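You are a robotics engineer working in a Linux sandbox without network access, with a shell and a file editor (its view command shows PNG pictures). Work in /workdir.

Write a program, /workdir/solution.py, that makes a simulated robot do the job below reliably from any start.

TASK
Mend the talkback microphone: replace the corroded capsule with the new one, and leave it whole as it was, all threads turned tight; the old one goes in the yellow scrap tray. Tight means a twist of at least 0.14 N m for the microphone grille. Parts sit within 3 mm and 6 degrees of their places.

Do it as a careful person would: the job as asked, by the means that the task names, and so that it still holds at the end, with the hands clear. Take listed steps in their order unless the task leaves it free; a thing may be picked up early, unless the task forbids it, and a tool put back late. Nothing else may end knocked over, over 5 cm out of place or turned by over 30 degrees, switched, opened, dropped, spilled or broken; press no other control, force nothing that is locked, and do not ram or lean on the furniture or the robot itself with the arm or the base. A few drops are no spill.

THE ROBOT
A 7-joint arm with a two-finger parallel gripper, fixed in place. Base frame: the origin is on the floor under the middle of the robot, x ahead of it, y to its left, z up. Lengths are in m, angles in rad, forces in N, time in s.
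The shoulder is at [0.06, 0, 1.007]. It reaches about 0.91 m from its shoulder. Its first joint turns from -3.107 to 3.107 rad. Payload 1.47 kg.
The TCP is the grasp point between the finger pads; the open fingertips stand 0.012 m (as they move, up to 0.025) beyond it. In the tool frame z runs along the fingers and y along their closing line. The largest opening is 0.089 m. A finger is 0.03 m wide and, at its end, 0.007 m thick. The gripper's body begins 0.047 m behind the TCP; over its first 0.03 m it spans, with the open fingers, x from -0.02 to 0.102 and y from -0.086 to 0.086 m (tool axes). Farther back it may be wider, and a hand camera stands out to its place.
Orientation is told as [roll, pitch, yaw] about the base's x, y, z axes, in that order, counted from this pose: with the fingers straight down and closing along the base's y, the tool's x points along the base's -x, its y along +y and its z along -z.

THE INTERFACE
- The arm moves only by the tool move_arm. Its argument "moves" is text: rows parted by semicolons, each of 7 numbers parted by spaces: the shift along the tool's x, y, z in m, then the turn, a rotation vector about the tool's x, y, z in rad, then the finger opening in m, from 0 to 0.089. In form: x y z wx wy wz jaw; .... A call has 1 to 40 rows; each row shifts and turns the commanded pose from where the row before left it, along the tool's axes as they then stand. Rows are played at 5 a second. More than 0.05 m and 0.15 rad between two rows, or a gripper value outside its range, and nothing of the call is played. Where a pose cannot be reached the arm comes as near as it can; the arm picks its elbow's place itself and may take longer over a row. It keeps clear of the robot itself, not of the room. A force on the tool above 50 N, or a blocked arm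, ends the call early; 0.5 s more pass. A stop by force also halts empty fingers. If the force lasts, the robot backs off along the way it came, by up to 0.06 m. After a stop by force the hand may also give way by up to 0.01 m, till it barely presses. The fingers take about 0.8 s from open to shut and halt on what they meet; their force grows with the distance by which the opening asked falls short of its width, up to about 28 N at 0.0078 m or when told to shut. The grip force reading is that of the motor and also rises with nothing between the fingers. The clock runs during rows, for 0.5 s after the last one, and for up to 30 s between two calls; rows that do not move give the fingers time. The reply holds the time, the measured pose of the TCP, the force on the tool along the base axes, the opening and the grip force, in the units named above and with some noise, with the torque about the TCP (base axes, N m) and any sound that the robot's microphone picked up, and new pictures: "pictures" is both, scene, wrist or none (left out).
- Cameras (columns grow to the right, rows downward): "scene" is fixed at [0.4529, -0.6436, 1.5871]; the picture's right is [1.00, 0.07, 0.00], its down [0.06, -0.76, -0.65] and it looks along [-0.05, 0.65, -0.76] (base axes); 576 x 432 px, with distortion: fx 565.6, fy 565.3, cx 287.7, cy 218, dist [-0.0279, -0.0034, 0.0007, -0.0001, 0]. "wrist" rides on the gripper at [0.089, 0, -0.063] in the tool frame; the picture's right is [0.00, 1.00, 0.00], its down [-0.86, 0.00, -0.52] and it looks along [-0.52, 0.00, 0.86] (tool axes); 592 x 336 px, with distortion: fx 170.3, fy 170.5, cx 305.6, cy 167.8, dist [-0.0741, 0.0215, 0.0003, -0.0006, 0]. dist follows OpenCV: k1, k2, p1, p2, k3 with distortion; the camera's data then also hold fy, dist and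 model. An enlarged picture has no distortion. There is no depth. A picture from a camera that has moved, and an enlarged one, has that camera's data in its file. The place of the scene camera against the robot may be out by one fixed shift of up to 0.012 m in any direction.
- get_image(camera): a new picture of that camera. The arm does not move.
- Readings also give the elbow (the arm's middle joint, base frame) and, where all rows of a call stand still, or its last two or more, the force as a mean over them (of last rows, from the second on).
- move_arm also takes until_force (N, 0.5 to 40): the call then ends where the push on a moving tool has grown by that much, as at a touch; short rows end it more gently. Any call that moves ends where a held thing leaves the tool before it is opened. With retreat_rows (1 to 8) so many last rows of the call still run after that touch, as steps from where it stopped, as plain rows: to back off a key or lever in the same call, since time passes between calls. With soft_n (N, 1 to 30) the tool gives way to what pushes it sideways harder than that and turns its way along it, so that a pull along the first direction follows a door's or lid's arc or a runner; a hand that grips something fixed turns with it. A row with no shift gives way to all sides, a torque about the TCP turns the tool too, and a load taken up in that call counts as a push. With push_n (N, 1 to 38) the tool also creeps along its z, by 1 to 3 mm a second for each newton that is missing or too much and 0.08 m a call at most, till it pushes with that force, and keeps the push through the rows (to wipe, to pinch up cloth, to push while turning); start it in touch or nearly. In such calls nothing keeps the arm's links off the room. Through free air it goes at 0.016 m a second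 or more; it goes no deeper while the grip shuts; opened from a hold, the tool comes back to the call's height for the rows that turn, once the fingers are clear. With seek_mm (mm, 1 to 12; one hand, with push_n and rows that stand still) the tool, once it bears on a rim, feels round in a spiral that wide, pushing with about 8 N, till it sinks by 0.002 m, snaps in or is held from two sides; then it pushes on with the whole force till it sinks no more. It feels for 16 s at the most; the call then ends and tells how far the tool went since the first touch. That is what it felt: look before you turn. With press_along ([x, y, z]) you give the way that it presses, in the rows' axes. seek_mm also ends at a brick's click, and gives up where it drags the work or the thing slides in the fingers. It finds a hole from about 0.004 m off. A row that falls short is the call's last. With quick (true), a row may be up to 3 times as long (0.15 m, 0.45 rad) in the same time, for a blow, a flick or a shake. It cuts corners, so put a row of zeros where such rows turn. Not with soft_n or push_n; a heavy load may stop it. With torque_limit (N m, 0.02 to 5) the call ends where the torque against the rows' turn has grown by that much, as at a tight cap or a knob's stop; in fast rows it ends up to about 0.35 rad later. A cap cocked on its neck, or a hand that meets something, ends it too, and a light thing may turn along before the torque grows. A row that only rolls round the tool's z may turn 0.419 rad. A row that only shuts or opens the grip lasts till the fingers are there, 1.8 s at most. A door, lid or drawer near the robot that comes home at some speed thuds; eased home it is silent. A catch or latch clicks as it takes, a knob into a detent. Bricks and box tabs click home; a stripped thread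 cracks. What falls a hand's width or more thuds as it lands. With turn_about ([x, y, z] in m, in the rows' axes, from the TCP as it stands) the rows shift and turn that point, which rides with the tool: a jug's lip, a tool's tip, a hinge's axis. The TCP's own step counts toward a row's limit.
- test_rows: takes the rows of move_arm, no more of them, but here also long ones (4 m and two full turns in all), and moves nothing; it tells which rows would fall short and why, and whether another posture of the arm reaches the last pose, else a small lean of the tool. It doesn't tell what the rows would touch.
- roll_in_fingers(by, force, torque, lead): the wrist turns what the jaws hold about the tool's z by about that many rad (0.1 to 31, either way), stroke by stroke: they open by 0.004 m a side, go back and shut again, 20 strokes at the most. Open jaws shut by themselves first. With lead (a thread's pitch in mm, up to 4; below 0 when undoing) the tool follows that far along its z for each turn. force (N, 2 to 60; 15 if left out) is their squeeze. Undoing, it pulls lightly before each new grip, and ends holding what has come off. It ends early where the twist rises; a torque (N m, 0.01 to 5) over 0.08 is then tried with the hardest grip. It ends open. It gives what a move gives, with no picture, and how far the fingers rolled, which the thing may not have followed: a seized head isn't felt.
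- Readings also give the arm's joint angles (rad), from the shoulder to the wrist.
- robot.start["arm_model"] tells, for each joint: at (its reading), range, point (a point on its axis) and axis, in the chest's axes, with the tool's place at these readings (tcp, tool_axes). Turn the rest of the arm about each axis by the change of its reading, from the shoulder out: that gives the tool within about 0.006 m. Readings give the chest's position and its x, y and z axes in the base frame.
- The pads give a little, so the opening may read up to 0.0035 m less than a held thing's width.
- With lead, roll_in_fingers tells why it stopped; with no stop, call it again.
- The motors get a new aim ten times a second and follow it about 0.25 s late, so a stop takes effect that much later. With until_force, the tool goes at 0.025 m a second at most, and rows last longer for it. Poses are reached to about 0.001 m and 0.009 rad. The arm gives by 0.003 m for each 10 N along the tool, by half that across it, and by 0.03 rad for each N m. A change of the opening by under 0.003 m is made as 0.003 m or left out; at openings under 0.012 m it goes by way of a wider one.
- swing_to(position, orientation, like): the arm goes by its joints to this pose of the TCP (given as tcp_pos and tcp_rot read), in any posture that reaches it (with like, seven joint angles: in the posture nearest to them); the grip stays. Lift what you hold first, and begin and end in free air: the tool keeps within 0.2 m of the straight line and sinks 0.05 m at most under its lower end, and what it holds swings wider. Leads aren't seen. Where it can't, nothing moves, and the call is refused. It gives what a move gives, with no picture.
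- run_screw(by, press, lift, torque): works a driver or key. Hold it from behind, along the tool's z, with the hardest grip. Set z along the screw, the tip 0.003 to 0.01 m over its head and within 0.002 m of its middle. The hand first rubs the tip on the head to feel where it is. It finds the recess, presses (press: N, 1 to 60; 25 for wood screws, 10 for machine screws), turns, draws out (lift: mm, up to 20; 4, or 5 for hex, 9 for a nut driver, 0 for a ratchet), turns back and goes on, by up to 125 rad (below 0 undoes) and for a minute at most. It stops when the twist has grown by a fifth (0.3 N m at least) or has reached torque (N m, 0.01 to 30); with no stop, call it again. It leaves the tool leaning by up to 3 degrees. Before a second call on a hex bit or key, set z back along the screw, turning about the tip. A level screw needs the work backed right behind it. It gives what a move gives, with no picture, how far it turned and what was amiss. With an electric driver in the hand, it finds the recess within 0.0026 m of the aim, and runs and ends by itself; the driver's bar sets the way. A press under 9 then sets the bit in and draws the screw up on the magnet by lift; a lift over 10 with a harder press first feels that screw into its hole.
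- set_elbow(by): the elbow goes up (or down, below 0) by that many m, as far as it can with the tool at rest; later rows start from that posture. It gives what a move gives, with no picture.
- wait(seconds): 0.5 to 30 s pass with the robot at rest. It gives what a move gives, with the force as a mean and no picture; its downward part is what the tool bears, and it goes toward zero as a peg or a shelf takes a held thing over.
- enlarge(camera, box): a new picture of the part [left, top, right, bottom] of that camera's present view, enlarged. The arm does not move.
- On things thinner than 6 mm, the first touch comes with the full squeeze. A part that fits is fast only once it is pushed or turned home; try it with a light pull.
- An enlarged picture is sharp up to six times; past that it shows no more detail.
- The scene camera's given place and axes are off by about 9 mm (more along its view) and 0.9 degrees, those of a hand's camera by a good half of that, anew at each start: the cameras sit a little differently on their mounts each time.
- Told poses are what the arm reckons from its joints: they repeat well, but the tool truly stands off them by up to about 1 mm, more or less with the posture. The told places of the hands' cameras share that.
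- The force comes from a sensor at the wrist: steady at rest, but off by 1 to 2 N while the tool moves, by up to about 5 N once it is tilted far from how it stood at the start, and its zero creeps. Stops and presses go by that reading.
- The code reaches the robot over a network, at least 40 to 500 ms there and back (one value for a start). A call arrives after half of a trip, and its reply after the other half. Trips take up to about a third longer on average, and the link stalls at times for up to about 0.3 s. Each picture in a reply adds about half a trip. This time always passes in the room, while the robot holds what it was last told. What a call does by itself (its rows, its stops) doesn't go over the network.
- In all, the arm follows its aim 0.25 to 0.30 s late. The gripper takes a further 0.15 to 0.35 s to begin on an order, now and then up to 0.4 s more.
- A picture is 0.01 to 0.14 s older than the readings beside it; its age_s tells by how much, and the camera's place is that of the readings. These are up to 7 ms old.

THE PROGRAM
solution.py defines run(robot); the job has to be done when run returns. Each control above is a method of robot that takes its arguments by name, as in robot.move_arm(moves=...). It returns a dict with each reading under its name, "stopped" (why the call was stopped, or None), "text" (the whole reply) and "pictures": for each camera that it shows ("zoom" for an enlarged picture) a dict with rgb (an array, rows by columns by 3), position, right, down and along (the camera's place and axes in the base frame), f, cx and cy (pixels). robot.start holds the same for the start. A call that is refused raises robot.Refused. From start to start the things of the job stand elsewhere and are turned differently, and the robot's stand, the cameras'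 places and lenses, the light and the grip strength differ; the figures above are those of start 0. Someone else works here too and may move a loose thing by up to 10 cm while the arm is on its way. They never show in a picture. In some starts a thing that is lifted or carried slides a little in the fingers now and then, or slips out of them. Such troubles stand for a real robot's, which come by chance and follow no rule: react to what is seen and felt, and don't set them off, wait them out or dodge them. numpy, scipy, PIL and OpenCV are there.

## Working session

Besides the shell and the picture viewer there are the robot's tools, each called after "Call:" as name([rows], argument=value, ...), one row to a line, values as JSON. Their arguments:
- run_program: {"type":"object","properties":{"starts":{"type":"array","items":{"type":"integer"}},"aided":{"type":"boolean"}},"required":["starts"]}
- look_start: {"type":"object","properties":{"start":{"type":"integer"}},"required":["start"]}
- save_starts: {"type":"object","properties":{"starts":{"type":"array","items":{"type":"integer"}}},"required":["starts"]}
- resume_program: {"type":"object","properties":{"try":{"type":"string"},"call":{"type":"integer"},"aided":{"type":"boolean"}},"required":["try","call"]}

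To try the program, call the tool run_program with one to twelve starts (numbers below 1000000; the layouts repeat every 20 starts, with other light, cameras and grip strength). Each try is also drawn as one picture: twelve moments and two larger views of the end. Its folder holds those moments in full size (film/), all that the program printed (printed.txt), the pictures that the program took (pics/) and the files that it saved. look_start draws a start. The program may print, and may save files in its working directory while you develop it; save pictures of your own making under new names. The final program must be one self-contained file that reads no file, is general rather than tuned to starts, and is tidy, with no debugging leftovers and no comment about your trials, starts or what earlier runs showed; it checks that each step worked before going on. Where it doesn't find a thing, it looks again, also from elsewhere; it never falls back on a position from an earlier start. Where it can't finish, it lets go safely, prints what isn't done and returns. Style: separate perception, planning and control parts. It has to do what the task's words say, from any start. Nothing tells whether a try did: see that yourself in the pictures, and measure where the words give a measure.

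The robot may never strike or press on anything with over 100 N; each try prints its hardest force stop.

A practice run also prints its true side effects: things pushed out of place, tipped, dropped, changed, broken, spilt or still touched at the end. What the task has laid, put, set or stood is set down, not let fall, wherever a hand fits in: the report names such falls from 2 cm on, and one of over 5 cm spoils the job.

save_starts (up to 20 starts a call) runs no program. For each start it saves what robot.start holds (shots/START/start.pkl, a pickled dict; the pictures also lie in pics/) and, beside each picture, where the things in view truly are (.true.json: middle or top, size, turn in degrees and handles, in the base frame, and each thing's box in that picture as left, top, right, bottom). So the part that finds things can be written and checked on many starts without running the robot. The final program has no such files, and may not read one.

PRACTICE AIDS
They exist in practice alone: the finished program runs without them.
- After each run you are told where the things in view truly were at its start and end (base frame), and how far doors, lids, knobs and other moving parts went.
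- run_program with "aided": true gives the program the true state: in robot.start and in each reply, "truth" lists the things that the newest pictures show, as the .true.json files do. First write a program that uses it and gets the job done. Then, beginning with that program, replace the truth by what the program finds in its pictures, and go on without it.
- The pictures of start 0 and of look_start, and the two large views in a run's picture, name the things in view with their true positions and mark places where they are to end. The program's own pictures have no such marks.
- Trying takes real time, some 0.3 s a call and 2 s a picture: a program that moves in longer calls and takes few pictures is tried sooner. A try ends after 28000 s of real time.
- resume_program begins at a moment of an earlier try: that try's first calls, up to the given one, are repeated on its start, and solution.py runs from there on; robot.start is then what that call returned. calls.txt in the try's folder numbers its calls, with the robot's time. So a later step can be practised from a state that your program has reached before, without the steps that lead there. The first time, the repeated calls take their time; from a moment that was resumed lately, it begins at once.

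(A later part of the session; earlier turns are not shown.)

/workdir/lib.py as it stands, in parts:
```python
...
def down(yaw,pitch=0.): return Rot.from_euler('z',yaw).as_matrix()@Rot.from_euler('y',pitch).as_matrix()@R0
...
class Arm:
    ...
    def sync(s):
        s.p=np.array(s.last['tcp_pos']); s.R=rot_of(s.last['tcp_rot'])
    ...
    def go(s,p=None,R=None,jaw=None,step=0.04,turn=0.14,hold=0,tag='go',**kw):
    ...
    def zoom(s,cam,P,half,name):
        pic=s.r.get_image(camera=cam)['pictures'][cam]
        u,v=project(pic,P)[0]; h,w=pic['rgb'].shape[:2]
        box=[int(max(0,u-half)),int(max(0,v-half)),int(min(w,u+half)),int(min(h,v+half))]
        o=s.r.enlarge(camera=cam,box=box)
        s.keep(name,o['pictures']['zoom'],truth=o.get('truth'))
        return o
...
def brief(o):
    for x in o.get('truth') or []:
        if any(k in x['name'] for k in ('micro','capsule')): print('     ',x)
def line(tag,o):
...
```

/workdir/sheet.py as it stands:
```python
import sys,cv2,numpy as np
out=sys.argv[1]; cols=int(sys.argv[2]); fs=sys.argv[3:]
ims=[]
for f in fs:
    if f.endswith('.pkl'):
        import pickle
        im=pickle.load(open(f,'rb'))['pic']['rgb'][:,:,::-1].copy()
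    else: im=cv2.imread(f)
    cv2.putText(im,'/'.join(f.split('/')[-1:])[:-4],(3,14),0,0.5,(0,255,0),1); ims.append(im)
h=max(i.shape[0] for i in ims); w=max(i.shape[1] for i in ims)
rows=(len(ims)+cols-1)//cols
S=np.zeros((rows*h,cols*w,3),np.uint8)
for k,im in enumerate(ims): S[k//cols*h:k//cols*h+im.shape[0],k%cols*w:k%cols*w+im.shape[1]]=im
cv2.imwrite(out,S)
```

```bash
cd /workdir; cat runs/004_start3/printed.txt | sed 's/| newca [^|]*//' | cut -c1-330
```

```text
go       t3.9 p[0.6438, -0.2153, 1.0999] r[0.002, 0.002, 0.199] F[0.4, 0.7, -0.6] T[-0.11, 0.07, 0.0] o0.0888 g0.0 j7 2.63   | talkmi [0.644, -0.215, 0.916] y-135 t0 | micrgr [0.644, -0.215, 0.996] y-135 t0
go       t5.8 p[0.644, -0.2154, 0.9944] r[0.0, 0.0, 0.197] F[0.07, 0.22, -0.09] T[-0.03, -0.01, 0.0] o0.0888 g0.0 j7 2.63   | talkmi [0.644, -0.215, 0.916] y-135 t0 | micrgr [0.644, -0.215, 0.996] y-135 t0
go       t8.5 p[0.6439, -0.2138, 0.9948] r[0.004, 0.0, 0.199] F[-1.08, 1.7, 0.75] T[0.1, 0.01, 0.01] o0.0540 g27.7 j7 2.63   | talkmi [0.644, -0.215, 0.916] y-135 t0 | micrgr [0.644, -0.215, 0.996] y-135 t0
go       t11.1 p[0.6441, -0.2148, 0.9987] r[0.005, 0.007, 0.199] F[0.03, 0.09, -19.5] T[-0.02, -0.02, 0.0] o0.0540 g27.9 j7 2.63   | talkmi [0.643, -0.216, 0.92] y-135 t0 | micrgr [0.644, -0.216, 1.0] y-135 t0
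go       t13.8 p[0.6428, -0.2143, 0.9949] r[0.003, 0.002, 0.199] F[-6.58, 2.26, -4.68] T[0.11, 0.18, 0.01] o0.0540 g28.3 j7 2.63   | talkmi [0.642, -0.215, 0.916] y-135 t0 | micrgr [0.642, -0.215, 0.996] y-135 t0
go       t16.5 p[0.6427, -0.2143, 0.9948] r[0.003, 0.002, 0.199] F[-0.45, 0.3, -1.04] T[-0.01, 0.0, 0.0] o0.0695 g0.0 j7 2.63   | talkmi [0.642, -0.215, 0.916] y-135 t0 | micrgr [0.642, -0.215, 0.996] y-135 t0
go       t18.8 p[0.6428, -0.2143, 0.995] r[0.003, 0.002, 0.199] F[0.09, 0.08, 0.37] T[-0.01, 0.02, 0.0] o0.0540 g27.6 j7 2.63   | talkmi [0.642, -0.215, 0.916] y-135 t0 | micrgr [0.642, -0.215, 0.996] y-135 t0
spin     t20.3 p[0.6428, -0.2143, 0.995] r[0.003, 0.002, 0.216] F[-3.21, 1.4, 1.97] T[0.01, 0.02, -0.24] o0.0540 g28.1 j7 2.62   | talkmi [0.642, -0.215, 0.916] y-135 t0 | micrgr [0.642, -0.215, 0.996] y-134 t0
spin     t21.9 p[0.6428, -0.2144, 0.995] r[0.003, 0.004, 0.246] F[-6.39, 2.24, 2.55] T[-0.02, -0.02, -0.23] o0.0540 g27.6 j7 2.59   | talkmi [0.642, -0.215, 0.916] y-135 t0 | micrgr [0.642, -0.215, 0.996] y-132 t0
spin     t23.4 p[0.6428, -0.2146, 0.995] r[0.003, 0.004, 0.277] F[-6.28, 2.37, 2.75] T[-0.03, -0.04, -0.24] o0.0540 g27.9 j7 2.56   | talkmi [0.642, -0.216, 0.916] y-135 t0 | micrgr [0.642, -0.216, 0.996] y-131 t0
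spin     t24.9 p[0.6428, -0.2147, 0.995] r[0.004, 0.004, 0.311] F[-6.03, 2.15, 2.68] T[0.01, 0.01, -0.24] o0.0540 g28.1 j7 2.52   | talkmi [0.642, -0.216, 0.916] y-134 t0 | micrgr [0.642, -0.216, 0.996] y-129 t0
spin     t28.2 p[0.6419, -0.2144, 0.9955] r[0.004, -0.001, 1.716] F[-7.06, 2.18, 2.79] T[-0.01, -0.06, -0.03] o0.0540 g28.1 j7 1.19   | talkmi [0.642, -0.216, 0.916] y-134 t0 | micrgr [0.642, -0.216, 0.997] y-48 t0
spin     t31.6 p[0.6414, -0.2156, 0.9961] r[-0.002, -0.005, 3.118] F[-9.35, 1.65, 4.94] T[0.13, 0.16, -0.01] o0.0540 g27.5 j7 -0.16   | talkmi [0.643, -0.216, 0.916] y-134 t0 | micrgr [0.643, -0.216, 0.997] y32 t0
spin     t34.9 p[0.6423, -0.2183, 0.9961] r[-0.002, -0.003, -1.772] F[-4.15, -3.14, 3.6] T[-0.14, 0.08, -0.02] o0.0540 g27.9 j7 -1.47   | talkmi [0.643, -0.218, 0.916] y-132 t0 | micrgr [0.643, -0.218, 0.997] y112 t0
spin     t38.2 p[0.6432, -0.2178, 0.9966] r[0.002, -0.003, -0.374] F[-0.47, -3.25, 3.21] T[0.07, 0.08, -0.02] o0.0540 g27.5 j7 -2.79   | talkmi [0.643, -0.218, 0.916] y-132 t0 | micrgr [0.643, -0.218, 0.998] y-168 t0
go       t40.8 p[0.6432, -0.2179, 0.9966] r[0.002, -0.003, -0.374] F[0.14, -0.02, 0.01] T[0.0, 0.03, 0.0] o0.0699 g0.1 j7 -2.80   | talkmi [0.643, -0.218, 0.916] y-132 t0 | micrgr [0.643, -0.218, 0.998] y-168 t0
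spin     t44.4 p[0.6444, -0.2156, 0.9946] r[0.0, -0.002, 0.314] F[0.0, 0.0, -0.2] T[-0.01, 0.01, 0.0] o0.0699 g0.0 j7 2.52   | talkmi [0.643, -0.218, 0.916] y-132 t0 | micrgr [0.643, -0.218, 0.998] y-168 t0
go       t46.9 p[0.6447, -0.2166, 0.9954] r[-0.002, -0.002, 0.318] F[1.21, -1.71, 0.35] T[-0.03, 0.03, 0.0] o0.0540 g28.2 j7 2.51   | talkmi [0.643, -0.218, 0.916] y-132 t0 | micrgr [0.643, -0.218, 0.998] y-169 t0
spin     t50.2 p[0.6422, -0.2149, 0.9958] r[0.0, -0.004, 1.717] F[-7.37, 1.83, 3.56] T[-0.04, -0.02, -0.02] o0.0540 g28.4 j7 1.18   | talkmi [0.643, -0.218, 0.916] y-132 t0 | micrgr [0.643, -0.218, 0.998] y-88 t0
spin     t53.5 p[0.6421, -0.2205, 0.9958] r[-0.002, 0.0, 3.114] F[-5.06, -5.66, 4.04] T[0.21, 0.02, -0.02] o0.0540 g28.1 j7 -0.16   | talkmi [0.645, -0.221, 0.916] y-127 t0 | micrgr [0.645, -0.221, 0.998] y-8 t0
spin     t56.9 p[0.6446, -0.2203, 0.9969] r[0.006, -0.002, -1.77] F[4.82, -7.04, 2.64] T[-0.17, 0.01, 0.0] o0.0540 g28.1 j7 -1.48   | talkmi [0.647, -0.219, 0.917] y-125 t1 | micrgr [0.646, -0.218, 0.999] y72 t1
spin     t60.2 p[0.6472, -0.215, 0.9977] r[0.005, -0.014, -0.363] F[8.79, -2.19, 2.92] T[-0.08, -0.15, -0.01] o0.0540 g28.1 j7 -2.80   | talkmi [0.647, -0.215, 0.917] y-120 t1 | micrgr [0.645, -0.215, 1.0] y152 t1
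go       t63.4 p[0.6487, -0.215, 0.9973] r[0.0, -0.014, -0.356] F[1.3, -0.19, -0.29] T[-0.03, 0.01, 0.0] o0.0695 g0.2 j7 -2.81   | talkmi [0.649, -0.215, 0.916] y-120 t0 | micrgr [0.649, -0.215, 0.999] y153 t0
spin     t67.0 p[0.6444, -0.2152, 0.9945] r[0.0, 0.0, 0.312] F[0.0, -0.1, -0.1] T[0.01, 0.01, 0.0] o0.0695 g0.1 j7 2.52   | talkmi [0.649, -0.215, 0.916] y-120 t0 | micrgr [0.649, -0.215, 0.999] y153 t0
go       t69.5 p[0.6446, -0.2157, 0.9947] r[-0.001, -0.002, 0.314] F[0.68, -1.08, 0.21] T[-0.03, -0.03, -0.01] o0.0525 g27.8 j7 2.51   | talkmi [0.649, -0.215, 0.916] y-120 t0 | micrgr [0.649, -0.215, 0.999] y153 t0
spin     t72.8 p[0.6466, -0.2169, 0.9959] r[-0.014, 0.007, 1.714] F[7.77, -4.3, 0.23] T[-0.13, -0.2, -0.03] o0.0525 g27.8 j7 1.18   | talkmi [0.648, -0.214, 0.917] y-120 t1 | micrgr [0.647, -0.214, 1.0] y-127 t1
spin     t76.2 p[0.648, -0.2135, 0.9966] r[0.002, 0.016, 3.121] F[9.72, -2.14, 0.42] T[0.01, -0.34, -0.02] o0.0525 g27.5 j7 -0.16   | talkmi [0.647, -0.215, 0.917] y-120 t1 | micrgr [0.645, -0.214, 1.001] y-46 t1
spin     t79.5 p[0.6469, -0.2103, 0.9961] r[0.002, 0.002, -1.757] F[6.04, 3.2, 1.69] T[-0.02, 0.14, 0.0] o0.0525 g27.5 j7 -1.48   | talkmi [0.647, -0.214, 0.916] y-119 t0 | micrgr [0.647, -0.215, 1.001] y34 t1
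spin     t82.8 p[0.6437, -0.2121, 0.9962] r[-0.002, 0.0, -0.363] F[-3.49, 2.54, 3.02] T[-0.04, 0.02, -0.02] o0.0525 g28.0 j7 -2.80   | talkmi [0.648, -0.214, 0.916] y-119 t0 | micrgr [0.648, -0.214, 1.0] y114 t0
go       t85.7 p[0.6437, -0.2121, 0.9962] r[-0.002, 0.0, -0.361] F[0.1, 0.02, -0.03] T[0.01, 0.03, 0.01] o0.0703 g0.1 j7 -2.80   | talkmi [0.648, -0.214, 0.916] y-119 t0 | micrgr [0.648, -0.214, 1.0] y114 t0
spin     t89.2 p[0.6439, -0.2161, 0.9939] r[0.002, 0.002, 0.311] F[0.1, 0.1, 0.0] T[-0.02, 0.02, 0.0] o0.0703 g0.1 j7 2.51   | talkmi [0.648, -0.214, 0.916] y-119 t0 | micrgr [0.648, -0.214, 1.0] y114 t0
go       t91.7 p[0.644, -0.2143, 0.9947] r[0.003, 0.002, 0.317] F[-1.03, 1.35, 0.59] T[0.09, 0.05, 0.01] o0.0540 g27.7 j7 2.51   | talkmi [0.648, -0.214, 0.916] y-119 t0 | micrgr [0.648, -0.214, 1.0] y114 t0
spin     t95.0 p[0.6466, -0.2161, 0.9953] r[-0.004, 0.0, 1.719] F[7.06, -3.02, -0.08] T[-0.01, -0.11, -0.04] o0.0540 g28.3 j7 1.18   | talkmi [0.647, -0.214, 0.916] y-119 t0 | micrgr [0.647, -0.214, 1.001] y-166 t0
spin     t98.5 p[0.6475, -0.2133, 0.9962] r[-0.005, 0.012, 3.123] F[8.3, 0.15, 1.19] T[-0.02, -0.12, 0.0] o0.0540 g27.9 j7 -0.17   | talkmi [0.647, -0.214, 0.917] y-118 t1 | micrgr [0.645, -0.214, 1.002] y-85 t1
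spin     t101.9 p[0.6471, -0.2105, 0.9956] r[0.008, 0.011, -1.756] F[5.98, 5.16, 0.14] T[0.04, -0.07, 0.02] o0.0540 g27.8 j7 -1.48   | talkmi [0.648, -0.214, 0.916] y-118 t0 | micrgr [0.647, -0.214, 1.001] y-5 t1
spin     t105.3 p[0.6444, -0.2127, 0.9955] r[0.003, 0.003, -0.359] F[-2.05, 4.09, 1.7] T[0.1, 0.04, 0.01] o0.0540 g28.0 j7 -2.81   | talkmi [0.648, -0.214, 0.916] y-118 t0 | micrgr [0.648, -0.214, 1.001] y75 t0
pull     t107.1 p[0.6444, -0.2127, 0.9955] r[0.003, 0.005, -0.359] F[-1.12, 4.14, 0.43] T[0.08, 0.06, 0.01] o0.0540 g28.5 j7 -2.81   | talkmi [0.648, -0.214, 0.916] y-118 t0 | micrgr [0.648, -0.214, 1.001] y75 t0
back     t108.8 p[0.6444, -0.2127, 0.9955] r[0.003, 0.003, -0.359] F[-1.77, 4.27, 1.64] T[0.07, 0.04, 0.01] o0.0540 g27.7 j7 -2.81   | talkmi [0.648, -0.214, 0.916] y-118 t0 | micrgr [0.648, -0.214, 1.001] y75 t0
go       t111.4 p[0.6442, -0.2127, 0.9955] r[0.005, 0.003, -0.358] F[0.28, 0.11, -0.03] T[0.0, 0.07, 0.0] o0.0695 g0.1 j7 -2.81   | talkmi [0.648, -0.214, 0.916] y-118 t0 | micrgr [0.648, -0.214, 1.001] y76 t0
spin     t114.9 p[0.644, -0.2152, 0.9941] r[0.002, -0.003, 0.312] F[-0.2, 0.3, -0.2] T[-0.04, -0.03, 0.01] o0.0695 g0.1 j7 2.51   | talkmi [0.648, -0.214, 0.916] y-118 t0 | micrgr [0.648, -0.214, 1.001] y76 t0
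go       t117.4 p[0.6441, -0.2145, 0.9945] r[0.002, -0.003, 0.316] F[-0.35, 1.47, 0.58] T[-0.03, 0.0, 0.01] o0.0540 g28.2 j7 2.51   | talkmi [0.648, -0.214, 0.916] y-118 t0 | micrgr [0.648, -0.214, 1.001] y76 t0
spin     t120.8 p[0.6467, -0.216, 0.9945] r[-0.005, 0.004, 1.72] F[7.86, -1.92, 0.49] T[-0.08, -0.09, -0.02] o0.0540 g28.2 j7 1.17   | talkmi [0.648, -0.214, 0.916] y-118 t0 | micrgr [0.647, -0.213, 1.001] y156 t1
spin     t124.2 p[0.6471, -0.2131, 0.9957] r[-0.003, 0.01, 3.121] F[8.13, 0.29, 0.27] T[-0.02, -0.15, 0.0] o0.0540 g27.7 j7 -0.16   | talkmi [0.646, -0.214, 0.917] y-118 t1 | micrgr [0.644, -0.214, 1.002] y-124 t1
spin     t127.6 p[0.6468, -0.2109, 0.9951] r[0.007, 0.008, -1.758] F[6.47, 4.13, 0.18] T[0.05, -0.11, 0.02] o0.0540 g28.2 j7 -1.49   | talkmi [0.648, -0.214, 0.916] y-118 t0 | micrgr [0.647, -0.215, 1.001] y-43 t1
spin     t131.0 p[0.6443, -0.2126, 0.9947] r[0.002, 0.005, -0.365] F[-1.48, 3.75, 0.54] T[0.01, 0.01, 0.01] o0.0540 g28.1 j7 -2.81   | talkmi [0.648, -0.214, 0.916] y-118 t0 | micrgr [0.648, -0.214, 1.001] y37 t0
pull     t132.8 p[0.6443, -0.2126, 0.9947] r[0.002, 0.005, -0.365] F[-1.44, 3.77, 0.54] T[0.01, 0.02, 0.02] o0.0540 g27.6 j7 -2.81   | talkmi [0.648, -0.214, 0.916] y-118 t0 | micrgr [0.648, -0.214, 1.001] y37 t0
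back     t134.5 p[0.6443, -0.2126, 0.9947] r[0.002, 0.005, -0.365] F[-1.44, 3.78, 0.54] T[0.0, 0.02, 0.01] o0.0540 g27.9 j7 -2.81   | talkmi [0.648, -0.214, 0.916] y-118 t0 | micrgr [0.648, -0.214, 1.001] y37 t0
go       t136.8 p[0.6441, -0.2153, 0.9943] r[0.004, -0.004, -0.374] F[-0.57, 1.19, 0.2] T[-0.03, -0.02, 0.0] o0.0695 g0.0 j7 -2.80   | talkmi [0.648, -0.214, 0.916] y-118 t0 | micrgr [0.648, -0.214, 1.001] y34 t0
spin     t140.4 p[0.6441, -0.2152, 0.9944] r[0.002, -0.002, 0.313] F[-0.6, -0.1, 0.3] T[0.01, -0.09, -0.01] o0.0695 g0.0 j7 2.51   | talkmi [0.648, -0.214, 0.916] y-118 t0 | micrgr [0.648, -0.214, 1.001] y34 t0
go       t142.9 p[0.644, -0.2148, 0.9947] r[0.003, -0.002, 0.311] F[-0.77, 1.68, 0.52] T[0.03, -0.05, 0.0] o0.0525 g27.8 j7 2.51   | talkmi [0.648, -0.214, 0.916] y-118 t0 | micrgr [0.648, -0.214, 1.001] y33 t0
```

```bash
cd /workdir; cat lib.py > solution.py; cat >> solution.py <<'EOF'
def run(robot):
    a=Arm(robot)
    a.jaw=0.07
    m=np.array([0.648,-0.214,1.0])
    a.go([m[0],m[1],0.997],down(0.3),hold=3)
    a.go(jaw=0.04,hold=5)
    for k in range(8):
        a.go(a.p+[0,0,0.002],hold=3,tag='pull',pictures='scene' if k%2 else 'none')
    a.go(a.p+[0,0,0.06],step=0.01,hold=3,pictures='both')
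    a.zoom('scene',m,40,'open')
    a.zoom('scene',m+[0,0,0.075],30,'grille')
    a.zoom('wrist',a.p,70,'grille')
    a.go([0.50,-0.17,1.08])
    o=a.go([0.50,-0.17,0.90])
    o=a.go([0.50,-0.17,0.87],until_force=3,pictures='both')
    a.sync()
    a.go(jaw=0.089,hold=4)
    a.go([0.50,-0.17,1.08],pictures='both')
    a.zoom('scene',m-[0,0,0.015],25,'open')
    a.go([m[0],m[1],1.06],down(0),pictures='both')
    a.zoom('wrist',m-[0,0,0.015],40,'open')
    a.go([m[0],m[1],1.02],down(0),pictures='both')
    a.zoom('wrist',m-[0,0,0.015],50,'open')
EOF
```

```text
(no output)
```

Call:
resume_program(try="runs/004_start3", call=49, aided=true)

```text
start 3: the program ran to its end; ended at 178 s after 30 calls; force stops 0; side effects: none; picture: runs/005_start3/film.png
truly, at the start (base frame, m): talkback microphone middle [0.644, -0.215, 0.916], turned -135.0 degrees; new capsule middle [0.529, -0.323, 0.865], turned -87.0 degrees; microphone grille middle [0.644, -0.215, 0.996], turned -135.0 degrees; yellow scrap tray top [0.721, -0.099, 0.854], turned -135.0 degrees
truly, at the end (base frame, m): talkback microphone middle [0.648, -0.214, 0.916], turned -118.0 degrees; foam liner middle [0.647, -0.214, 0.994], turned -118.0 degrees; new capsule middle [0.529, -0.323, 0.865], turned -87.0 degrees; microphone grille middle [0.5, -0.171, 0.878], turned 33.0 degrees; yellow scrap tray top [0.721, -0.099, 0.854], turned -135.0 degrees; vacuum tube middle [0.8, -0.275, 0.884], turned -135.0 degrees; yellow scrap tray middle [0.721, -0.099, 0.862], turned -135.0 degrees; vacuum tube middle [0.832, -0.242, 0.884], turned -135.0 degrees; pickup bobbin middle [0.693, -0.382, 0.858], turned 35.0 degrees; vacuum tube middle [0.865, -0.21, 0.884], turned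 -135.0 degrees; tube holder block middle [0.849, -0.226, 0.86], turned -45.0 degrees; tube tester test button middle [0.87, -0.367, 0.934], slid to -0.0 (shut 0.0, open 0.003); vacuum tube middle [0.897, -0.177, 0.884], turned -135.0 degrees; pickup bobbin middle [0.622, -0.452, 0.858], turned 49.0 degrees; pickup winder reset button middle [0.766, -0.461, 0.924], slid to -0.0 (shut 0.0, open 0.003); pickup winder start button middle [0.738, -0.49, 0.924], slid to -0.0 (shut 0.0, open 0.003)
truly, parts that move: tube tester test button slides from 0 (shut) to 3 (open) mm: -0 at the start, -0 to -0 on the way, -0 at the end; pickup winder reset button slides from 0 (shut) to 3 (open) mm: -0 at the start, -0 to -0 on the way, -0 at the end; pickup winder start button slides from 0 (shut) to 3 (open) mm: -0 at the start, -0 to -0 on the way, -0 at the end; tube tester heater knob turns from 0 (shut) to 270 (open) degrees: 0 at the start, 0 to 0 on the way, 0 at the end
0525 g27.9 j7 2.52   | talkmi [0.648, -0.214, 0.916] y-118 t0 | newca [0.529, -0.323, 0.865] y-87 t0 | micrgr [0.648, -0.214, 1.015] y33 t0
pull     t156.9 p[0.6479, -0.2138, 1.0127] r[-0.002, 0.0, 0.302] F[-0.12, 0.22, -0.55] T[-0.04, -0.01, -0.01] o0.0525 g28.1 j7 2.52   | talkmi [0.648, -0.214, 0.916] y-118 t0 | newca [0.529, -0.323, 0.865] y-87 t0 | micrgr [0.648, -0.214, 1.017] y33 t0
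go       t159.7 p[0.6481, -0.2137, 1.0732] r[-0.002, 0.0, 0.302] F[0.11, 0.22, -0.32] T[-0.04, 0.02, 0.0] o0.0525 g27.7 j7 2.52   | talkmi [0.648, -0.214, 0.916] y-118 t0 | newca [0.529, -0.323, 0.865] y-87 t0 | micrgr [0.648, -0.214, 1.077] y33 t0
go       t163.3 p[0.4996, -0.1699, 1.0806] r[-0.002, 0.0, 0.302] F[-0.1, 0.1, -0.6] T[-0.01, 0.0, 0.01] o0.0525 g28.5 j7 2.47   | talkmi [0.648, -0.214, 0.916] y-118 t0 | newca [0.529, -0.323, 0.865] y-87 t0 | micrgr [0.5, -0.171, 1.085] y33 t0
go       t165.0 p[0.5006, -0.1701, 0.9006] r[-0.002, -0.002, 0.302] F[0.3, 0.1, -0.4] T[-0.03, 0.04, 0.0] o0.0525 g27.7 j7 2.48   | talkmi [0.648, -0.214, 0.916] y-118 t0 | newca [0.529, -0.323, 0.865] y-87 t0 | micrgr [0.501, -0.171, 0.905] y33 t0
go       t167.2 p[0.5, -0.1701, 0.8741] r[-0.002, 0.0, 0.3] F[0.3, 0.0, 0.4] T[-0.03, 0.01, 0.0] o0.0525 g27.8 j7 2.48 ["stopped in row 1: the force on the tool changed by as much as was asked; the commanded pose now lies on the row's line, as far along as the tool got"]  | talkmi [0.648, -0.214, 0.916] y-118 t0 | newca [0.529, -0.323, 0.865] y-87 t0 | micrgr [0.5, -0.171, 0.878] y33 t0
go       t169.7 p[0.4999, -0.1701, 0.8741] r[-0.002, 0.0, 0.302] F[-0.01, 0.11, 0.02] T[-0.03, 0.0, 0.0] o0.0888 g0.1 j7 2.48   | talkmi [0.648, -0.214, 0.916] y-118 t0 | newca [0.529, -0.323, 0.865] y-87 t0 | micrgr [0.5, -0.171, 0.878] y33 t0
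go       t171.6 p[0.4998, -0.1706, 1.079] r[0.0, 0.0, 0.302] F[-0.1, 0.1, -0.1] T[-0.02, -0.01, 0.0] o0.0888 g0.1 j7 2.47   | talkmi [0.648, -0.214, 0.916] y-118 t0 | newca [0.529, -0.323, 0.865] y-87 t0 | micrgr [0.5, -0.171, 0.878] y33 t0
go       t174.7 p[0.6481, -0.2144, 1.0608] r[0.001, -0.002, 0.003] F[-0.2, 0.3, -0.3] T[-0.06, -0.02, -0.01] o0.0888 g0.0 j7 2.79   | talkmi [0.648, -0.214, 0.916] y-118 t0 | newca [0.529, -0.323, 0.865] y-87 t0 | micrgr [0.5, -0.171, 0.878] y33 t0
go       t177.4 p[0.648, -0.2145, 1.019] r[0.003, 0.0, 0.003] F[0.2, 0.0, 0.2] T[-0.01, 0.04, 0.0] o0.0888 g0.1 j7 2.79   | talkmi [0.648, -0.214, 0.916] y-118 t0 | newca [0.529, -0.323, 0.865] y-87 t0 | micrgr [0.5, -0.171, 0.878] y33 t0
```

```bash
cd /workdir; head -12 runs/005_start3/printed.txt | sed 's/| newca [^|]*//' | cut -c1-230; python3 sheet.py tmp/a.png 3 runs/005_start3/*.pkl; python3 -c "
import pickle,glob
for f in sorted(glob.glob('runs/005_start3/*.pkl'))[-1:]:
    for t in pickle.load(open(f,'rb'))['truth']: print(t)"
```

```text
go       t141.9 p[0.6476, -0.2141, 0.9964] r[0.002, -0.002, 0.302] F[-0.05, 0.13, 0.1] T[-0.02, -0.01, 0.0] o0.0695 g0.1 j7 2.52   | talkmi [0.648, -0.214, 0.916] y-118 t0 | micrgr [0.648, -0.214, 1.001] y34 t0
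go       t144.4 p[0.6477, -0.2136, 0.9967] r[0.0, -0.002, 0.302] F[0.2, 0.9, -0.03] T[0.04, 0.01, 0.0] o0.0525 g27.7 j7 2.52   | talkmi [0.648, -0.214, 0.916] y-118 t0 | micrgr [0.648, -0.214, 1.001] y33 t0
pull     t145.9 p[0.6475, -0.2135, 0.9984] r[0.0, 0.0, 0.302] F[0.23, 0.92, -0.82] T[-0.01, 0.02, 0.0] o0.0525 g27.9 j7 2.52   | talkmi [0.648, -0.214, 0.916] y-118 t0 | micrgr [0.648, -0.214, 1.003] y33 t0
pull     t147.5 p[0.6478, -0.2136, 1.0005] r[-0.002, 0.0, 0.302] F[-0.05, 0.04, -0.44] T[0.0, -0.01, 0.0] o0.0525 g27.3 j7 2.52   | talkmi [0.648, -0.214, 0.916] y-118 t0 | micrgr [0.648, -0.214, 1.005] y33 t0
pull     t149.1 p[0.6478, -0.2133, 1.0022] r[-0.002, 0.0, 0.302] F[0.06, 0.07, -0.67] T[-0.02, 0.02, 0.0] o0.0525 g27.9 j7 2.52   | talkmi [0.648, -0.214, 0.916] y-118 t0 | micrgr [0.648, -0.214, 1.006] y33 t0
pull     t150.6 p[0.6477, -0.2135, 1.0052] r[-0.002, 0.0, 0.302] F[-0.1, -0.19, -0.61] T[0.02, 0.0, 0.0] o0.0525 g27.6 j7 2.52   | talkmi [0.648, -0.214, 0.916] y-118 t0 | micrgr [0.648, -0.214, 1.009] y33 t0
pull     t152.2 p[0.6477, -0.2136, 1.0069] r[-0.002, 0.0, 0.302] F[-0.15, 0.14, -0.62] T[-0.03, -0.02, 0.0] o0.0525 g27.6 j7 2.52   | talkmi [0.648, -0.214, 0.916] y-118 t0 | micrgr [0.648, -0.214, 1.011] y33 t0
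pull     t153.8 p[0.6477, -0.2137, 1.0089] r[-0.002, 0.0, 0.302] F[-0.24, 0.01, -0.57] T[-0.01, -0.02, 0.0] o0.0525 g27.6 j7 2.52   | talkmi [0.648, -0.214, 0.916] y-118 t0 | micrgr [0.648, -0.214, 1.013] y33 t0
pull     t155.4 p[0.6476, -0.2136, 1.0106] r[-0.002, 0.0, 0.302] F[-0.1, 0.26, -0.51] T[-0.02, -0.01, 0.0] o0.0525 g27.9 j7 2.52   | talkmi [0.648, -0.214, 0.916] y-118 t0 | micrgr [0.648, -0.214, 1.015] y33 t0
pull     t156.9 p[0.6479, -0.2138, 1.0127] r[-0.002, 0.0, 0.302] F[-0.12, 0.22, -0.55] T[-0.04, -0.01, -0.01] o0.0525 g28.1 j7 2.52   | talkmi [0.648, -0.214, 0.916] y-118 t0 | micrgr [0.648, -0.214, 1.017] y33 t0
go       t159.7 p[0.6481, -0.2137, 1.0732] r[-0.002, 0.0, 0.302] F[0.11, 0.22, -0.32] T[-0.04, 0.02, 0.0] o0.0525 g27.7 j7 2.52   | talkmi [0.648, -0.214, 0.916] y-118 t0 | micrgr [0.648, -0.214, 1.077] y33 t0
go       t163.3 p[0.4996, -0.1699, 1.0806] r[-0.002, 0.0, 0.302] F[-0.1, 0.1, -0.6] T[-0.01, 0.0, 0.01] o0.0525 g28.5 j7 2.47   | talkmi [0.648, -0.214, 0.916] y-118 t0 | micrgr [0.5, -0.171, 1.085] y33 t0
{'name': 'talkback microphone', 'centre': [0.648, -0.214, 0.916], 'size': [0.116, 0.116, 0.132], 'yaw': -118.0, 'tilt': 0, 'foot_top_z': [0.85, 0.982]}
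{'name': 'foam liner', 'centre': [0.647, -0.214, 0.994], 'size': [0.037, 0.037, 0.038], 'yaw': -118.0, 'tilt': 0, 'foot_top_z': [0.975, 1.013]}
{'name': 'new capsule', 'centre': [0.529, -0.323, 0.865], 'size': [0.025, 0.025, 0.03], 'yaw': -87.0, 'tilt': 0, 'foot_top_z': [0.85, 0.88]}
{'name': 'microphone grille', 'centre': [0.5, -0.171, 0.878], 'size': [0.054, 0.054, 0.056], 'yaw': 33.0, 'tilt': 0, 'foot_top_z': [0.85, 0.906]}
{'name': 'yellow scrap tray', 'top': [0.721, -0.099, 0.854], 'size': [0.088, 0.078], 'yaw': -135.0}
{'name': 'vacuum tube', 'centre': [0.8, -0.275, 0.884], 'size': [0.022, 0.021, 0.056], 'yaw': -135.0, 'tilt': 0, 'foot_top_z': [0.856, 0.912]}
{'name': 'yellow scrap tray', 'centre': [0.721, -0.099, 0.862], 'size': [0.1, 0.09, 0.025], 'yaw': -135.0, 'tilt': 0, 'foot_top_z': [0.85, 0.875]}
{'name': 'vacuum tube', 'centre': [0.832, -0.242, 0.884], 'size': [0.022, 0.021, 0.056], 'yaw': -135.0, 'tilt': 0, 'foot_top_z': [0.856, 0.912]}
{'name': 'pickup bobbin', 'centre': [0.693, -0.382, 0.858], 'size': [0.084, 0.02, 0.016], 'yaw': 35.0, 'tilt': 0, 'foot_top_z': [0.85, 0.865]}
{'name': 'vacuum tube', 'centre': [0.865, -0.21, 0.884], 'size': [0.022, 0.021, 0.056], 'yaw': -135.0, 'tilt': 0, 'foot_top_z': [0.856, 0.912]}
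{'name': 'tube holder block', 'centre': [0.849, -0.226, 0.86], 'size': [0.05, 0.19, 0.02], 'yaw': -45.0, 'tilt': 0, 'foot_top_z': [0.85, 0.87]}
{'name': 'tube tester test button', 'centre': [0.87, -0.367, 0.934], 'handles': [[0.87, -0.367, 0.937]], 'moves': 'slides', 'axis': [0.0, 0.0, -1.0], 'now': -0.0, 'shut_open': [0.0, 0.003]}
{'name': 'vacuum tube', 'centre': [0.897, -0.177, 0.884], 'size': [0.022, 0.021, 0.056], 'yaw': -135.0, 'tilt': 0, 'foot_top_z': [0.856, 0.912]}
{'name': 'pickup bobbin', 'centre': [0.622, -0.452, 0.858], 'size': [0.084, 0.02, 0.016], 'yaw': 49.0, 'tilt': 0, 'foot_top_z': [0.85, 0.865]}
{'name': 'pickup winder reset button', 'centre': [0.766, -0.461, 0.924], 'handles': [[0.766, -0.461, 0.927]], 'moves': 'slides', 'axis': [0.0, 0.0, -1.0], 'now': -0.0, 'shut_open': [0.0, 0.003]}
{'name': 'pickup winder start button', 'centre': [0.738, -0.49, 0.924], 'handles': [[0.738, -0.49, 0.927]], 'moves': 'slides', 'axis': [0.0, 0.0, -1.0], 'now': -0.0, 'shut_open': [0.0, 0.003]}
```

View /workdir/tmp/a.png

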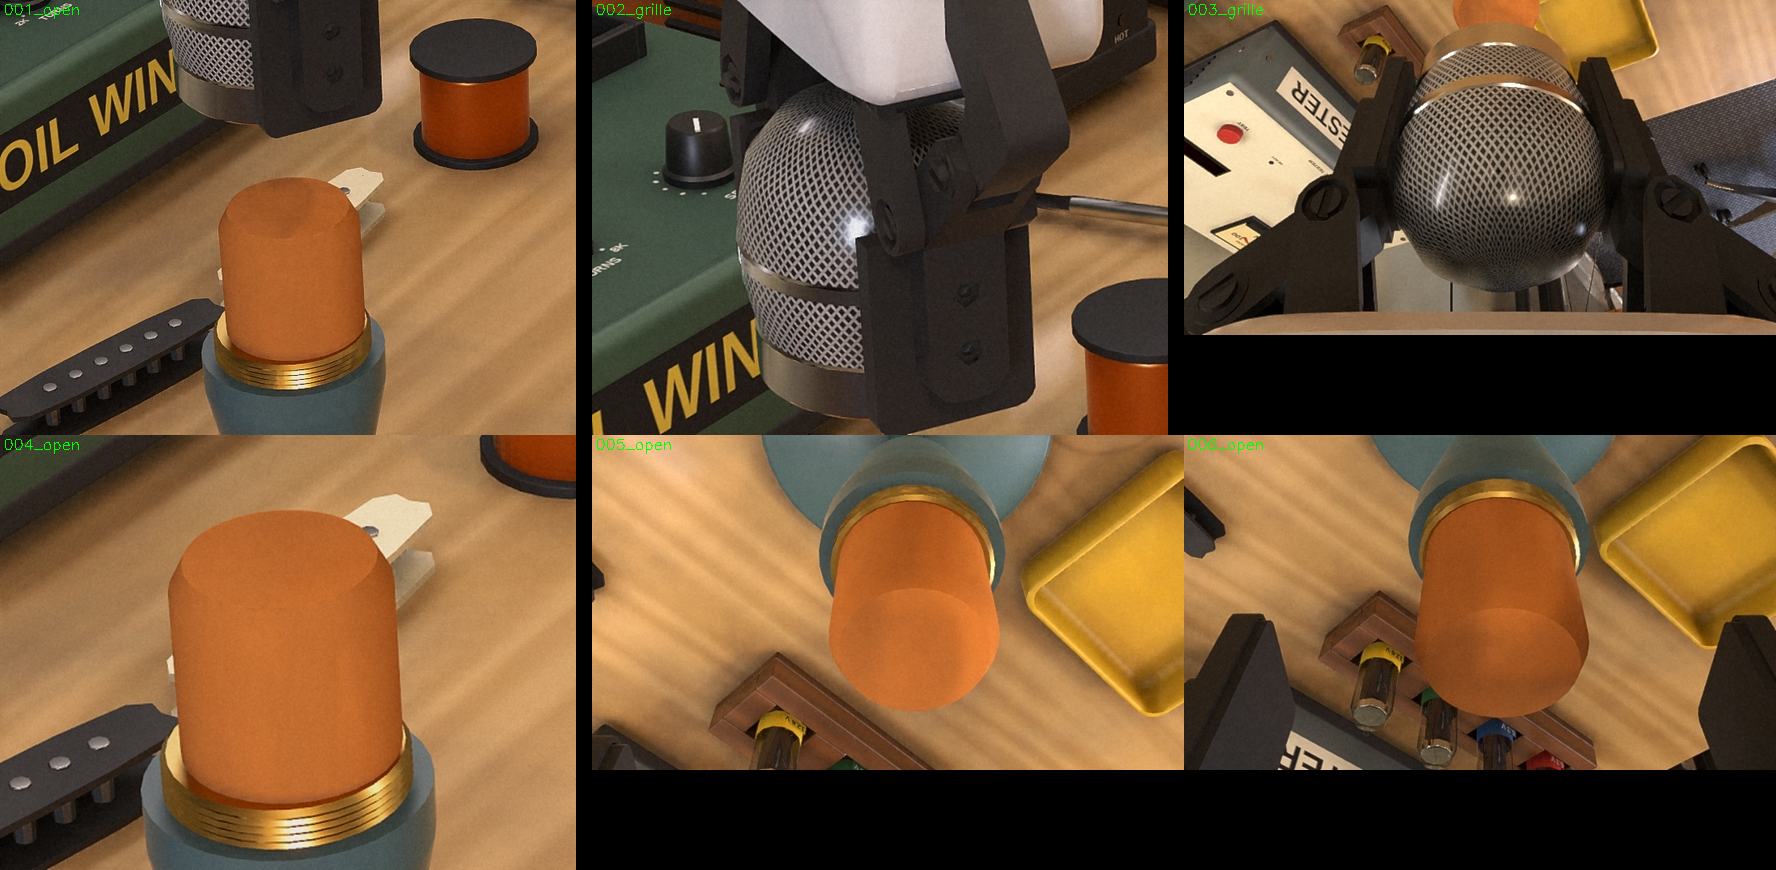

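```bash
cd /workdir; sed -i "s/('micro','capsule')/('micro','capsule','foam','ring','washer','gasket','nut')/" lib.py; tail -3 runs/005_start3/calls.txt; cat lib.py > solution.py; cat >> solution.py <<'EOF'
def run(robot):
    a=Arm(robot)
    m=np.array([0.6475,-0.214,1.0])
    a.go([m[0],m[1],1.015],down(0.0),jaw=0.05,hold=3)
    for j in (0.04,0.036,0.032):
        a.go(jaw=j,hold=4)
    a.zoom('scene',m-[0,0,0.005],30,'grip')
    a.zoom('wrist',m,60,'grip')
    for k in range(5):
        a.go(a.p+[0,0,0.003],hold=3,tag='pull',pictures='scene' if k%2 else 'none')
    a.go(a.p+[0,0,0.05],step=0.01,hold=3,pictures='both')
    a.zoom('scene',m,40,'open')
    a.go([0.56,-0.11,1.08])
    o=a.go([0.56,-0.11,0.91])
    o=a.go([0.56,-0.11,0.88],until_force=2,pictures='both')
    a.sync()
    a.go(jaw=0.06,hold=4)
    a.go([0.56,-0.11,1.08],pictures='both')
    a.zoom('scene',m-[0,0,0.015],25,'open')
    a.go([m[0],m[1],1.06],down(0),jaw=0.089,pictures='both')
    a.zoom('wrist',m-[0,0,0.015],40,'open')
    a.go([m[0],m[1],1.02],down(0),pictures='both')
    a.zoom('wrist',m-[0,0,0.015],50,'open')
EOF
```

```text
77 177.4 s move_arm
78 177.7 s get_image
79 178.0 s enlarge
```

Call:
resume_program(try="runs/005_start3", call=79, aided=true)

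```text
start 3: the program ran to its end; ended at 212 s after 29 calls; force stops 0; side effects: none; picture: runs/006_start3/film.png
truly, at the start (base frame, m): talkback microphone middle [0.644, -0.215, 0.916], turned -135.0 degrees; new capsule middle [0.529, -0.323, 0.865], turned -87.0 degrees; microphone grille middle [0.644, -0.215, 0.996], turned -135.0 degrees; yellow scrap tray top [0.721, -0.099, 0.854], turned -135.0 degrees
truly, at the end (base frame, m): talkback microphone middle [0.648, -0.214, 0.916], turned -118.0 degrees; foam liner middle [0.56, -0.11, 0.869], turned -118.0 degrees; new capsule middle [0.529, -0.323, 0.865], turned -87.0 degrees; microphone grille middle [0.5, -0.171, 0.878], turned 32.0 degrees; corroded capsule middle [0.648, -0.214, 0.99], turned -118.0 degrees; yellow scrap tray top [0.721, -0.099, 0.854], turned -135.0 degrees; vacuum tube middle [0.8, -0.275, 0.884], turned -135.0 degrees; yellow scrap tray middle [0.721, -0.099, 0.862], turned -135.0 degrees; vacuum tube middle [0.832, -0.242, 0.884], turned -135.0 degrees; pickup bobbin middle [0.693, -0.382, 0.858], turned 35.0 degrees; vacuum tube middle [0.865, -0.21, 0.884], turned -135.0 degrees; tube holder block middle [0.849, -0.226, 0.86], turned -45.0 degrees; tube tester test button middle [0.87, -0.367, 0.934], slid to -0.0 (shut 0.0, open 0.003); vacuum tube middle [0.897, -0.177, 0.884], turned -135.0 degrees; pickup bobbin middle [0.622, -0.452, 0.858], turned 49.0 degrees; pickup winder reset button middle [0.766, -0.461, 0.924], slid to -0.0 (shut 0.0, open 0.003)
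truly, parts that move: tube tester test button slides from 0 (shut) to 3 (open) mm: -0 at the start, -0 to -0 on the way, -0 at the end; pickup winder reset button slides from 0 (shut) to 3 (open) mm: -0 at the start, -0 to -0 on the way, -0 at the end; pickup winder start button slides from 0 (shut) to 3 (open) mm: -0 at the start, -0 to -0 on the way, -0 at the end; tube tester heater knob turns from 0 (shut) to 270 (open) degrees: 0 at the start, 0 to 0 on the way, 0 at the end
-87 t0 | micrgr [0.5, -0.171, 0.878] y32 t0 | corrca [0.648, -0.214, 0.99] y-118 t0
go       t198.1 p[0.5602, -0.1093, 1.0802] r[0.002, 0.005, -0.007] F[0.1, -0.2, -0.1] T[0.03, 0.02, 0.01] o0.0367 g12.7 j7 2.93   | talkmi [0.648, -0.214, 0.916] y-118 t0 | foamli [0.56, -0.11, 1.059] y-118 t0 | newca [0.529, -0.323, 0.865] y-87 t0 | micrgr [0.5, -0.171, 0.878] y32 t0 | corrca [0.648, -0.214, 0.99] y-118 t0
go       t199.8 p[0.5605, -0.1098, 0.9106] r[0.0, 0.004, -0.009] F[-0.1, -0.3, 0.3] T[0.02, 0.0, 0.0] o0.0367 g12.5 j7 2.95   | talkmi [0.648, -0.214, 0.916] y-118 t0 | foamli [0.56, -0.11, 0.889] y-118 t0 | newca [0.529, -0.323, 0.865] y-87 t0 | micrgr [0.5, -0.171, 0.878] y32 t0 | corrca [0.648, -0.214, 0.99] y-118 t0
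go       t201.7 p[0.5603, -0.1099, 0.8902] r[0.002, 0.005, -0.007] F[-0.2, 0.0, 0.4] T[0.01, 0.0, 0.0] o0.0367 g12.5 j7 2.95 ["stopped in row 1: the force on the tool changed by as much as was asked; the commanded pose now lies on the row's line, as far along as the tool got"]  | talkmi [0.648, -0.214, 0.916] y-118 t0 | foamli [0.56, -0.11, 0.869] y-118 t0 | newca [0.529, -0.323, 0.865] y-87 t0 | micrgr [0.5, -0.171, 0.878] y32 t0 | corrca [0.648, -0.214, 0.99] y-118 t0
go       t204.2 p[0.5602, -0.1098, 0.8902] r[0.002, 0.004, -0.007] F[0.05, -0.11, -0.14] T[0.0, 0.02, 0.0] o0.0605 g0.1 j7 2.95   | talkmi [0.648, -0.214, 0.916] y-118 t0 | foamli [0.56, -0.11, 0.869] y-118 t0 | newca [0.529, -0.323, 0.865] y-87 t0 | micrgr [0.5, -0.171, 0.878] y32 t0 | corrca [0.648, -0.214, 0.99] y-118 t0
go       t205.9 p[0.5594, -0.1091, 1.08] r[0.002, 0.005, -0.007] F[0.0, 0.0, -0.6] T[-0.02, 0.0, 0.01] o0.0601 g0.1 j7 2.94   | talkmi [0.648, -0.214, 0.916] y-118 t0 | foamli [0.56, -0.11, 0.869] y-118 t0 | newca [0.529, -0.323, 0.865] y-87 t0 | micrgr [0.5, -0.171, 0.878] y32 t0 | corrca [0.648, -0.214, 0.99] y-118 t0
go       t209.0 p[0.6471, -0.2119, 1.0622] r[0.0, -0.005, 0.005] F[0.3, 0.1, -0.5] T[-0.02, 0.05, -0.01] o0.0888 g0.1 j7 2.79   | talkmi [0.648, -0.214, 0.916] y-118 t0 | foamli [0.56, -0.11, 0.869] y-118 t0 | newca [0.529, -0.323, 0.865] y-87 t0 | micrgr [0.5, -0.171, 0.878] y32 t0 | corrca [0.648, -0.214, 0.99] y-118 t0
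go       t211.7 p[0.6477, -0.2125, 1.0204] r[0.0, -0.003, 0.005] F[0.3, 0.1, 0.0] T[-0.02, 0.04, 0.0] o0.0888 g0.0 j7 2.79   | talkmi [0.648, -0.214, 0.916] y-118 t0 | foamli [0.56, -0.11, 0.869] y-118 t0 | newca [0.529, -0.323, 0.865] y-87 t0 | micrgr [0.5, -0.171, 0.878] y32 t0 | corrca [0.648, -0.214, 0.99] y-118 t0
```

```bash
cd /workdir; head -10 runs/006_start3/printed.txt | sed 's/| newca [^|]*//; s/| micrgr [^|]*//; s/| talkmi [^|]*//' | cut -c1-230; python3 sheet.py tmp/a.png 3 runs/006_start3/*.pkl; python3 -c "
import pickle,glob
for f in sorted(glob.glob('runs/006_start3/*.pkl'))[-1:]:
    for t in pickle.load(open(f,'rb'))['truth'][:6]: print(t)"; tail -1 runs/006_start3/calls.txt
```

```text
go       t177.9 p[0.6473, -0.2142, 1.0156] r[0.002, -0.002, -0.005] F[0.2, 0.14, -0.04] T[-0.04, 0.04, 0.0] o0.0500 g0.1 j7 2.80   | foamli [0.647, -0.214, 0.994] y-118 t0 
go       t180.0 p[0.6474, -0.2142, 1.0156] r[0.004, 0.007, -0.005] F[0.2, 0.16, -0.13] T[-0.04, 0.05, 0.01] o0.0399 g0.1 j7 2.80   | foamli [0.647, -0.214, 0.994] y-118 t0 
go       t182.1 p[0.6474, -0.2142, 1.0156] r[0.004, 0.007, -0.005] F[0.26, 0.14, -0.17] T[-0.03, 0.04, 0.01] o0.0367 g2.6 j7 2.80   | foamli [0.647, -0.215, 0.994] y-118 t0 
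go       t184.2 p[0.6474, -0.2142, 1.0156] r[0.004, 0.007, -0.005] F[0.26, 0.14, -0.08] T[-0.04, 0.03, 0.01] o0.0367 g12.5 j7 2.80   | foamli [0.647, -0.215, 0.994] y-118 t0 
pull     t186.9 p[0.6474, -0.2141, 1.0184] r[0.004, 0.007, -0.005] F[0.04, 0.1, -0.1] T[-0.03, 0.03, 0.0] o0.0367 g12.5 j7 2.80   | foamli [0.647, -0.215, 0.997] y-118 t0 
pull     t188.4 p[0.6472, -0.2142, 1.0213] r[0.004, 0.007, -0.005] F[0.0, -0.22, -0.14] T[0.03, 0.0, 0.01] o0.0367 g12.6 j7 2.80   | foamli [0.647, -0.215, 1.0] y-118 t0 
pull     t190.0 p[0.6473, -0.2141, 1.0246] r[0.004, 0.007, -0.005] F[-0.17, 0.08, -0.03] T[-0.02, 0.0, 0.0] o0.0367 g12.9 j7 2.80   | foamli [0.647, -0.215, 1.003] y-118 t0 
pull     t191.6 p[0.6473, -0.2142, 1.0276] r[0.004, 0.007, -0.005] F[0.13, 0.07, -0.32] T[-0.02, 0.05, 0.0] o0.0367 g12.6 j7 2.80   | foamli [0.647, -0.215, 1.006] y-118 t0 | corrca [0.648, -0.214, 0.99] y-118 t0
pull     t193.2 p[0.6472, -0.2141, 1.0306] r[0.004, 0.007, -0.005] F[-0.13, 0.03, -0.08] T[-0.02, 0.0, 0.0] o0.0367 g12.8 j7 2.80   | foamli [0.647, -0.215, 1.009] y-118 t0 | corrca [0.648, -0.214, 0.99] y-118 t0
go       t195.7 p[0.6475, -0.2141, 1.0802] r[0.004, 0.007, -0.005] F[0.15, -0.03, -0.1] T[0.03, 0.03, 0.0] o0.0367 g12.3 j7 2.79   | foamli [0.647, -0.214, 1.058] y-118 t0 | corrca [0.648, -0.214, 0.99] y-118 t0
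{'name': 'talkback microphone', 'centre': [0.648, -0.214, 0.916], 'size': [0.116, 0.116, 0.132], 'yaw': -118.0, 'tilt': 0, 'foot_top_z': [0.85, 0.982]}
{'name': 'foam liner', 'centre': [0.56, -0.11, 0.869], 'size': [0.037, 0.037, 0.038], 'yaw': -118.0, 'tilt': 0, 'foot_top_z': [0.85, 0.888]}
{'name': 'new capsule', 'centre': [0.529, -0.323, 0.865], 'size': [0.025, 0.025, 0.03], 'yaw': -87.0, 'tilt': 0, 'foot_top_z': [0.85, 0.88]}
{'name': 'microphone grille', 'centre': [0.5, -0.171, 0.878], 'size': [0.054, 0.054, 0.056], 'yaw': 32.0, 'tilt': 0, 'foot_top_z': [0.85, 0.906]}
{'name': 'corroded capsule', 'centre': [0.648, -0.214, 0.99], 'size': [0.025, 0.025, 0.03], 'yaw': -118.0, 'tilt': 0, 'foot_top_z': [0.975, 1.005]}
{'name': 'yellow scrap tray', 'top': [0.721, -0.099, 0.854], 'size': [0.088, 0.078], 'yaw': -135.0}
108 212.3 s enlarge
```

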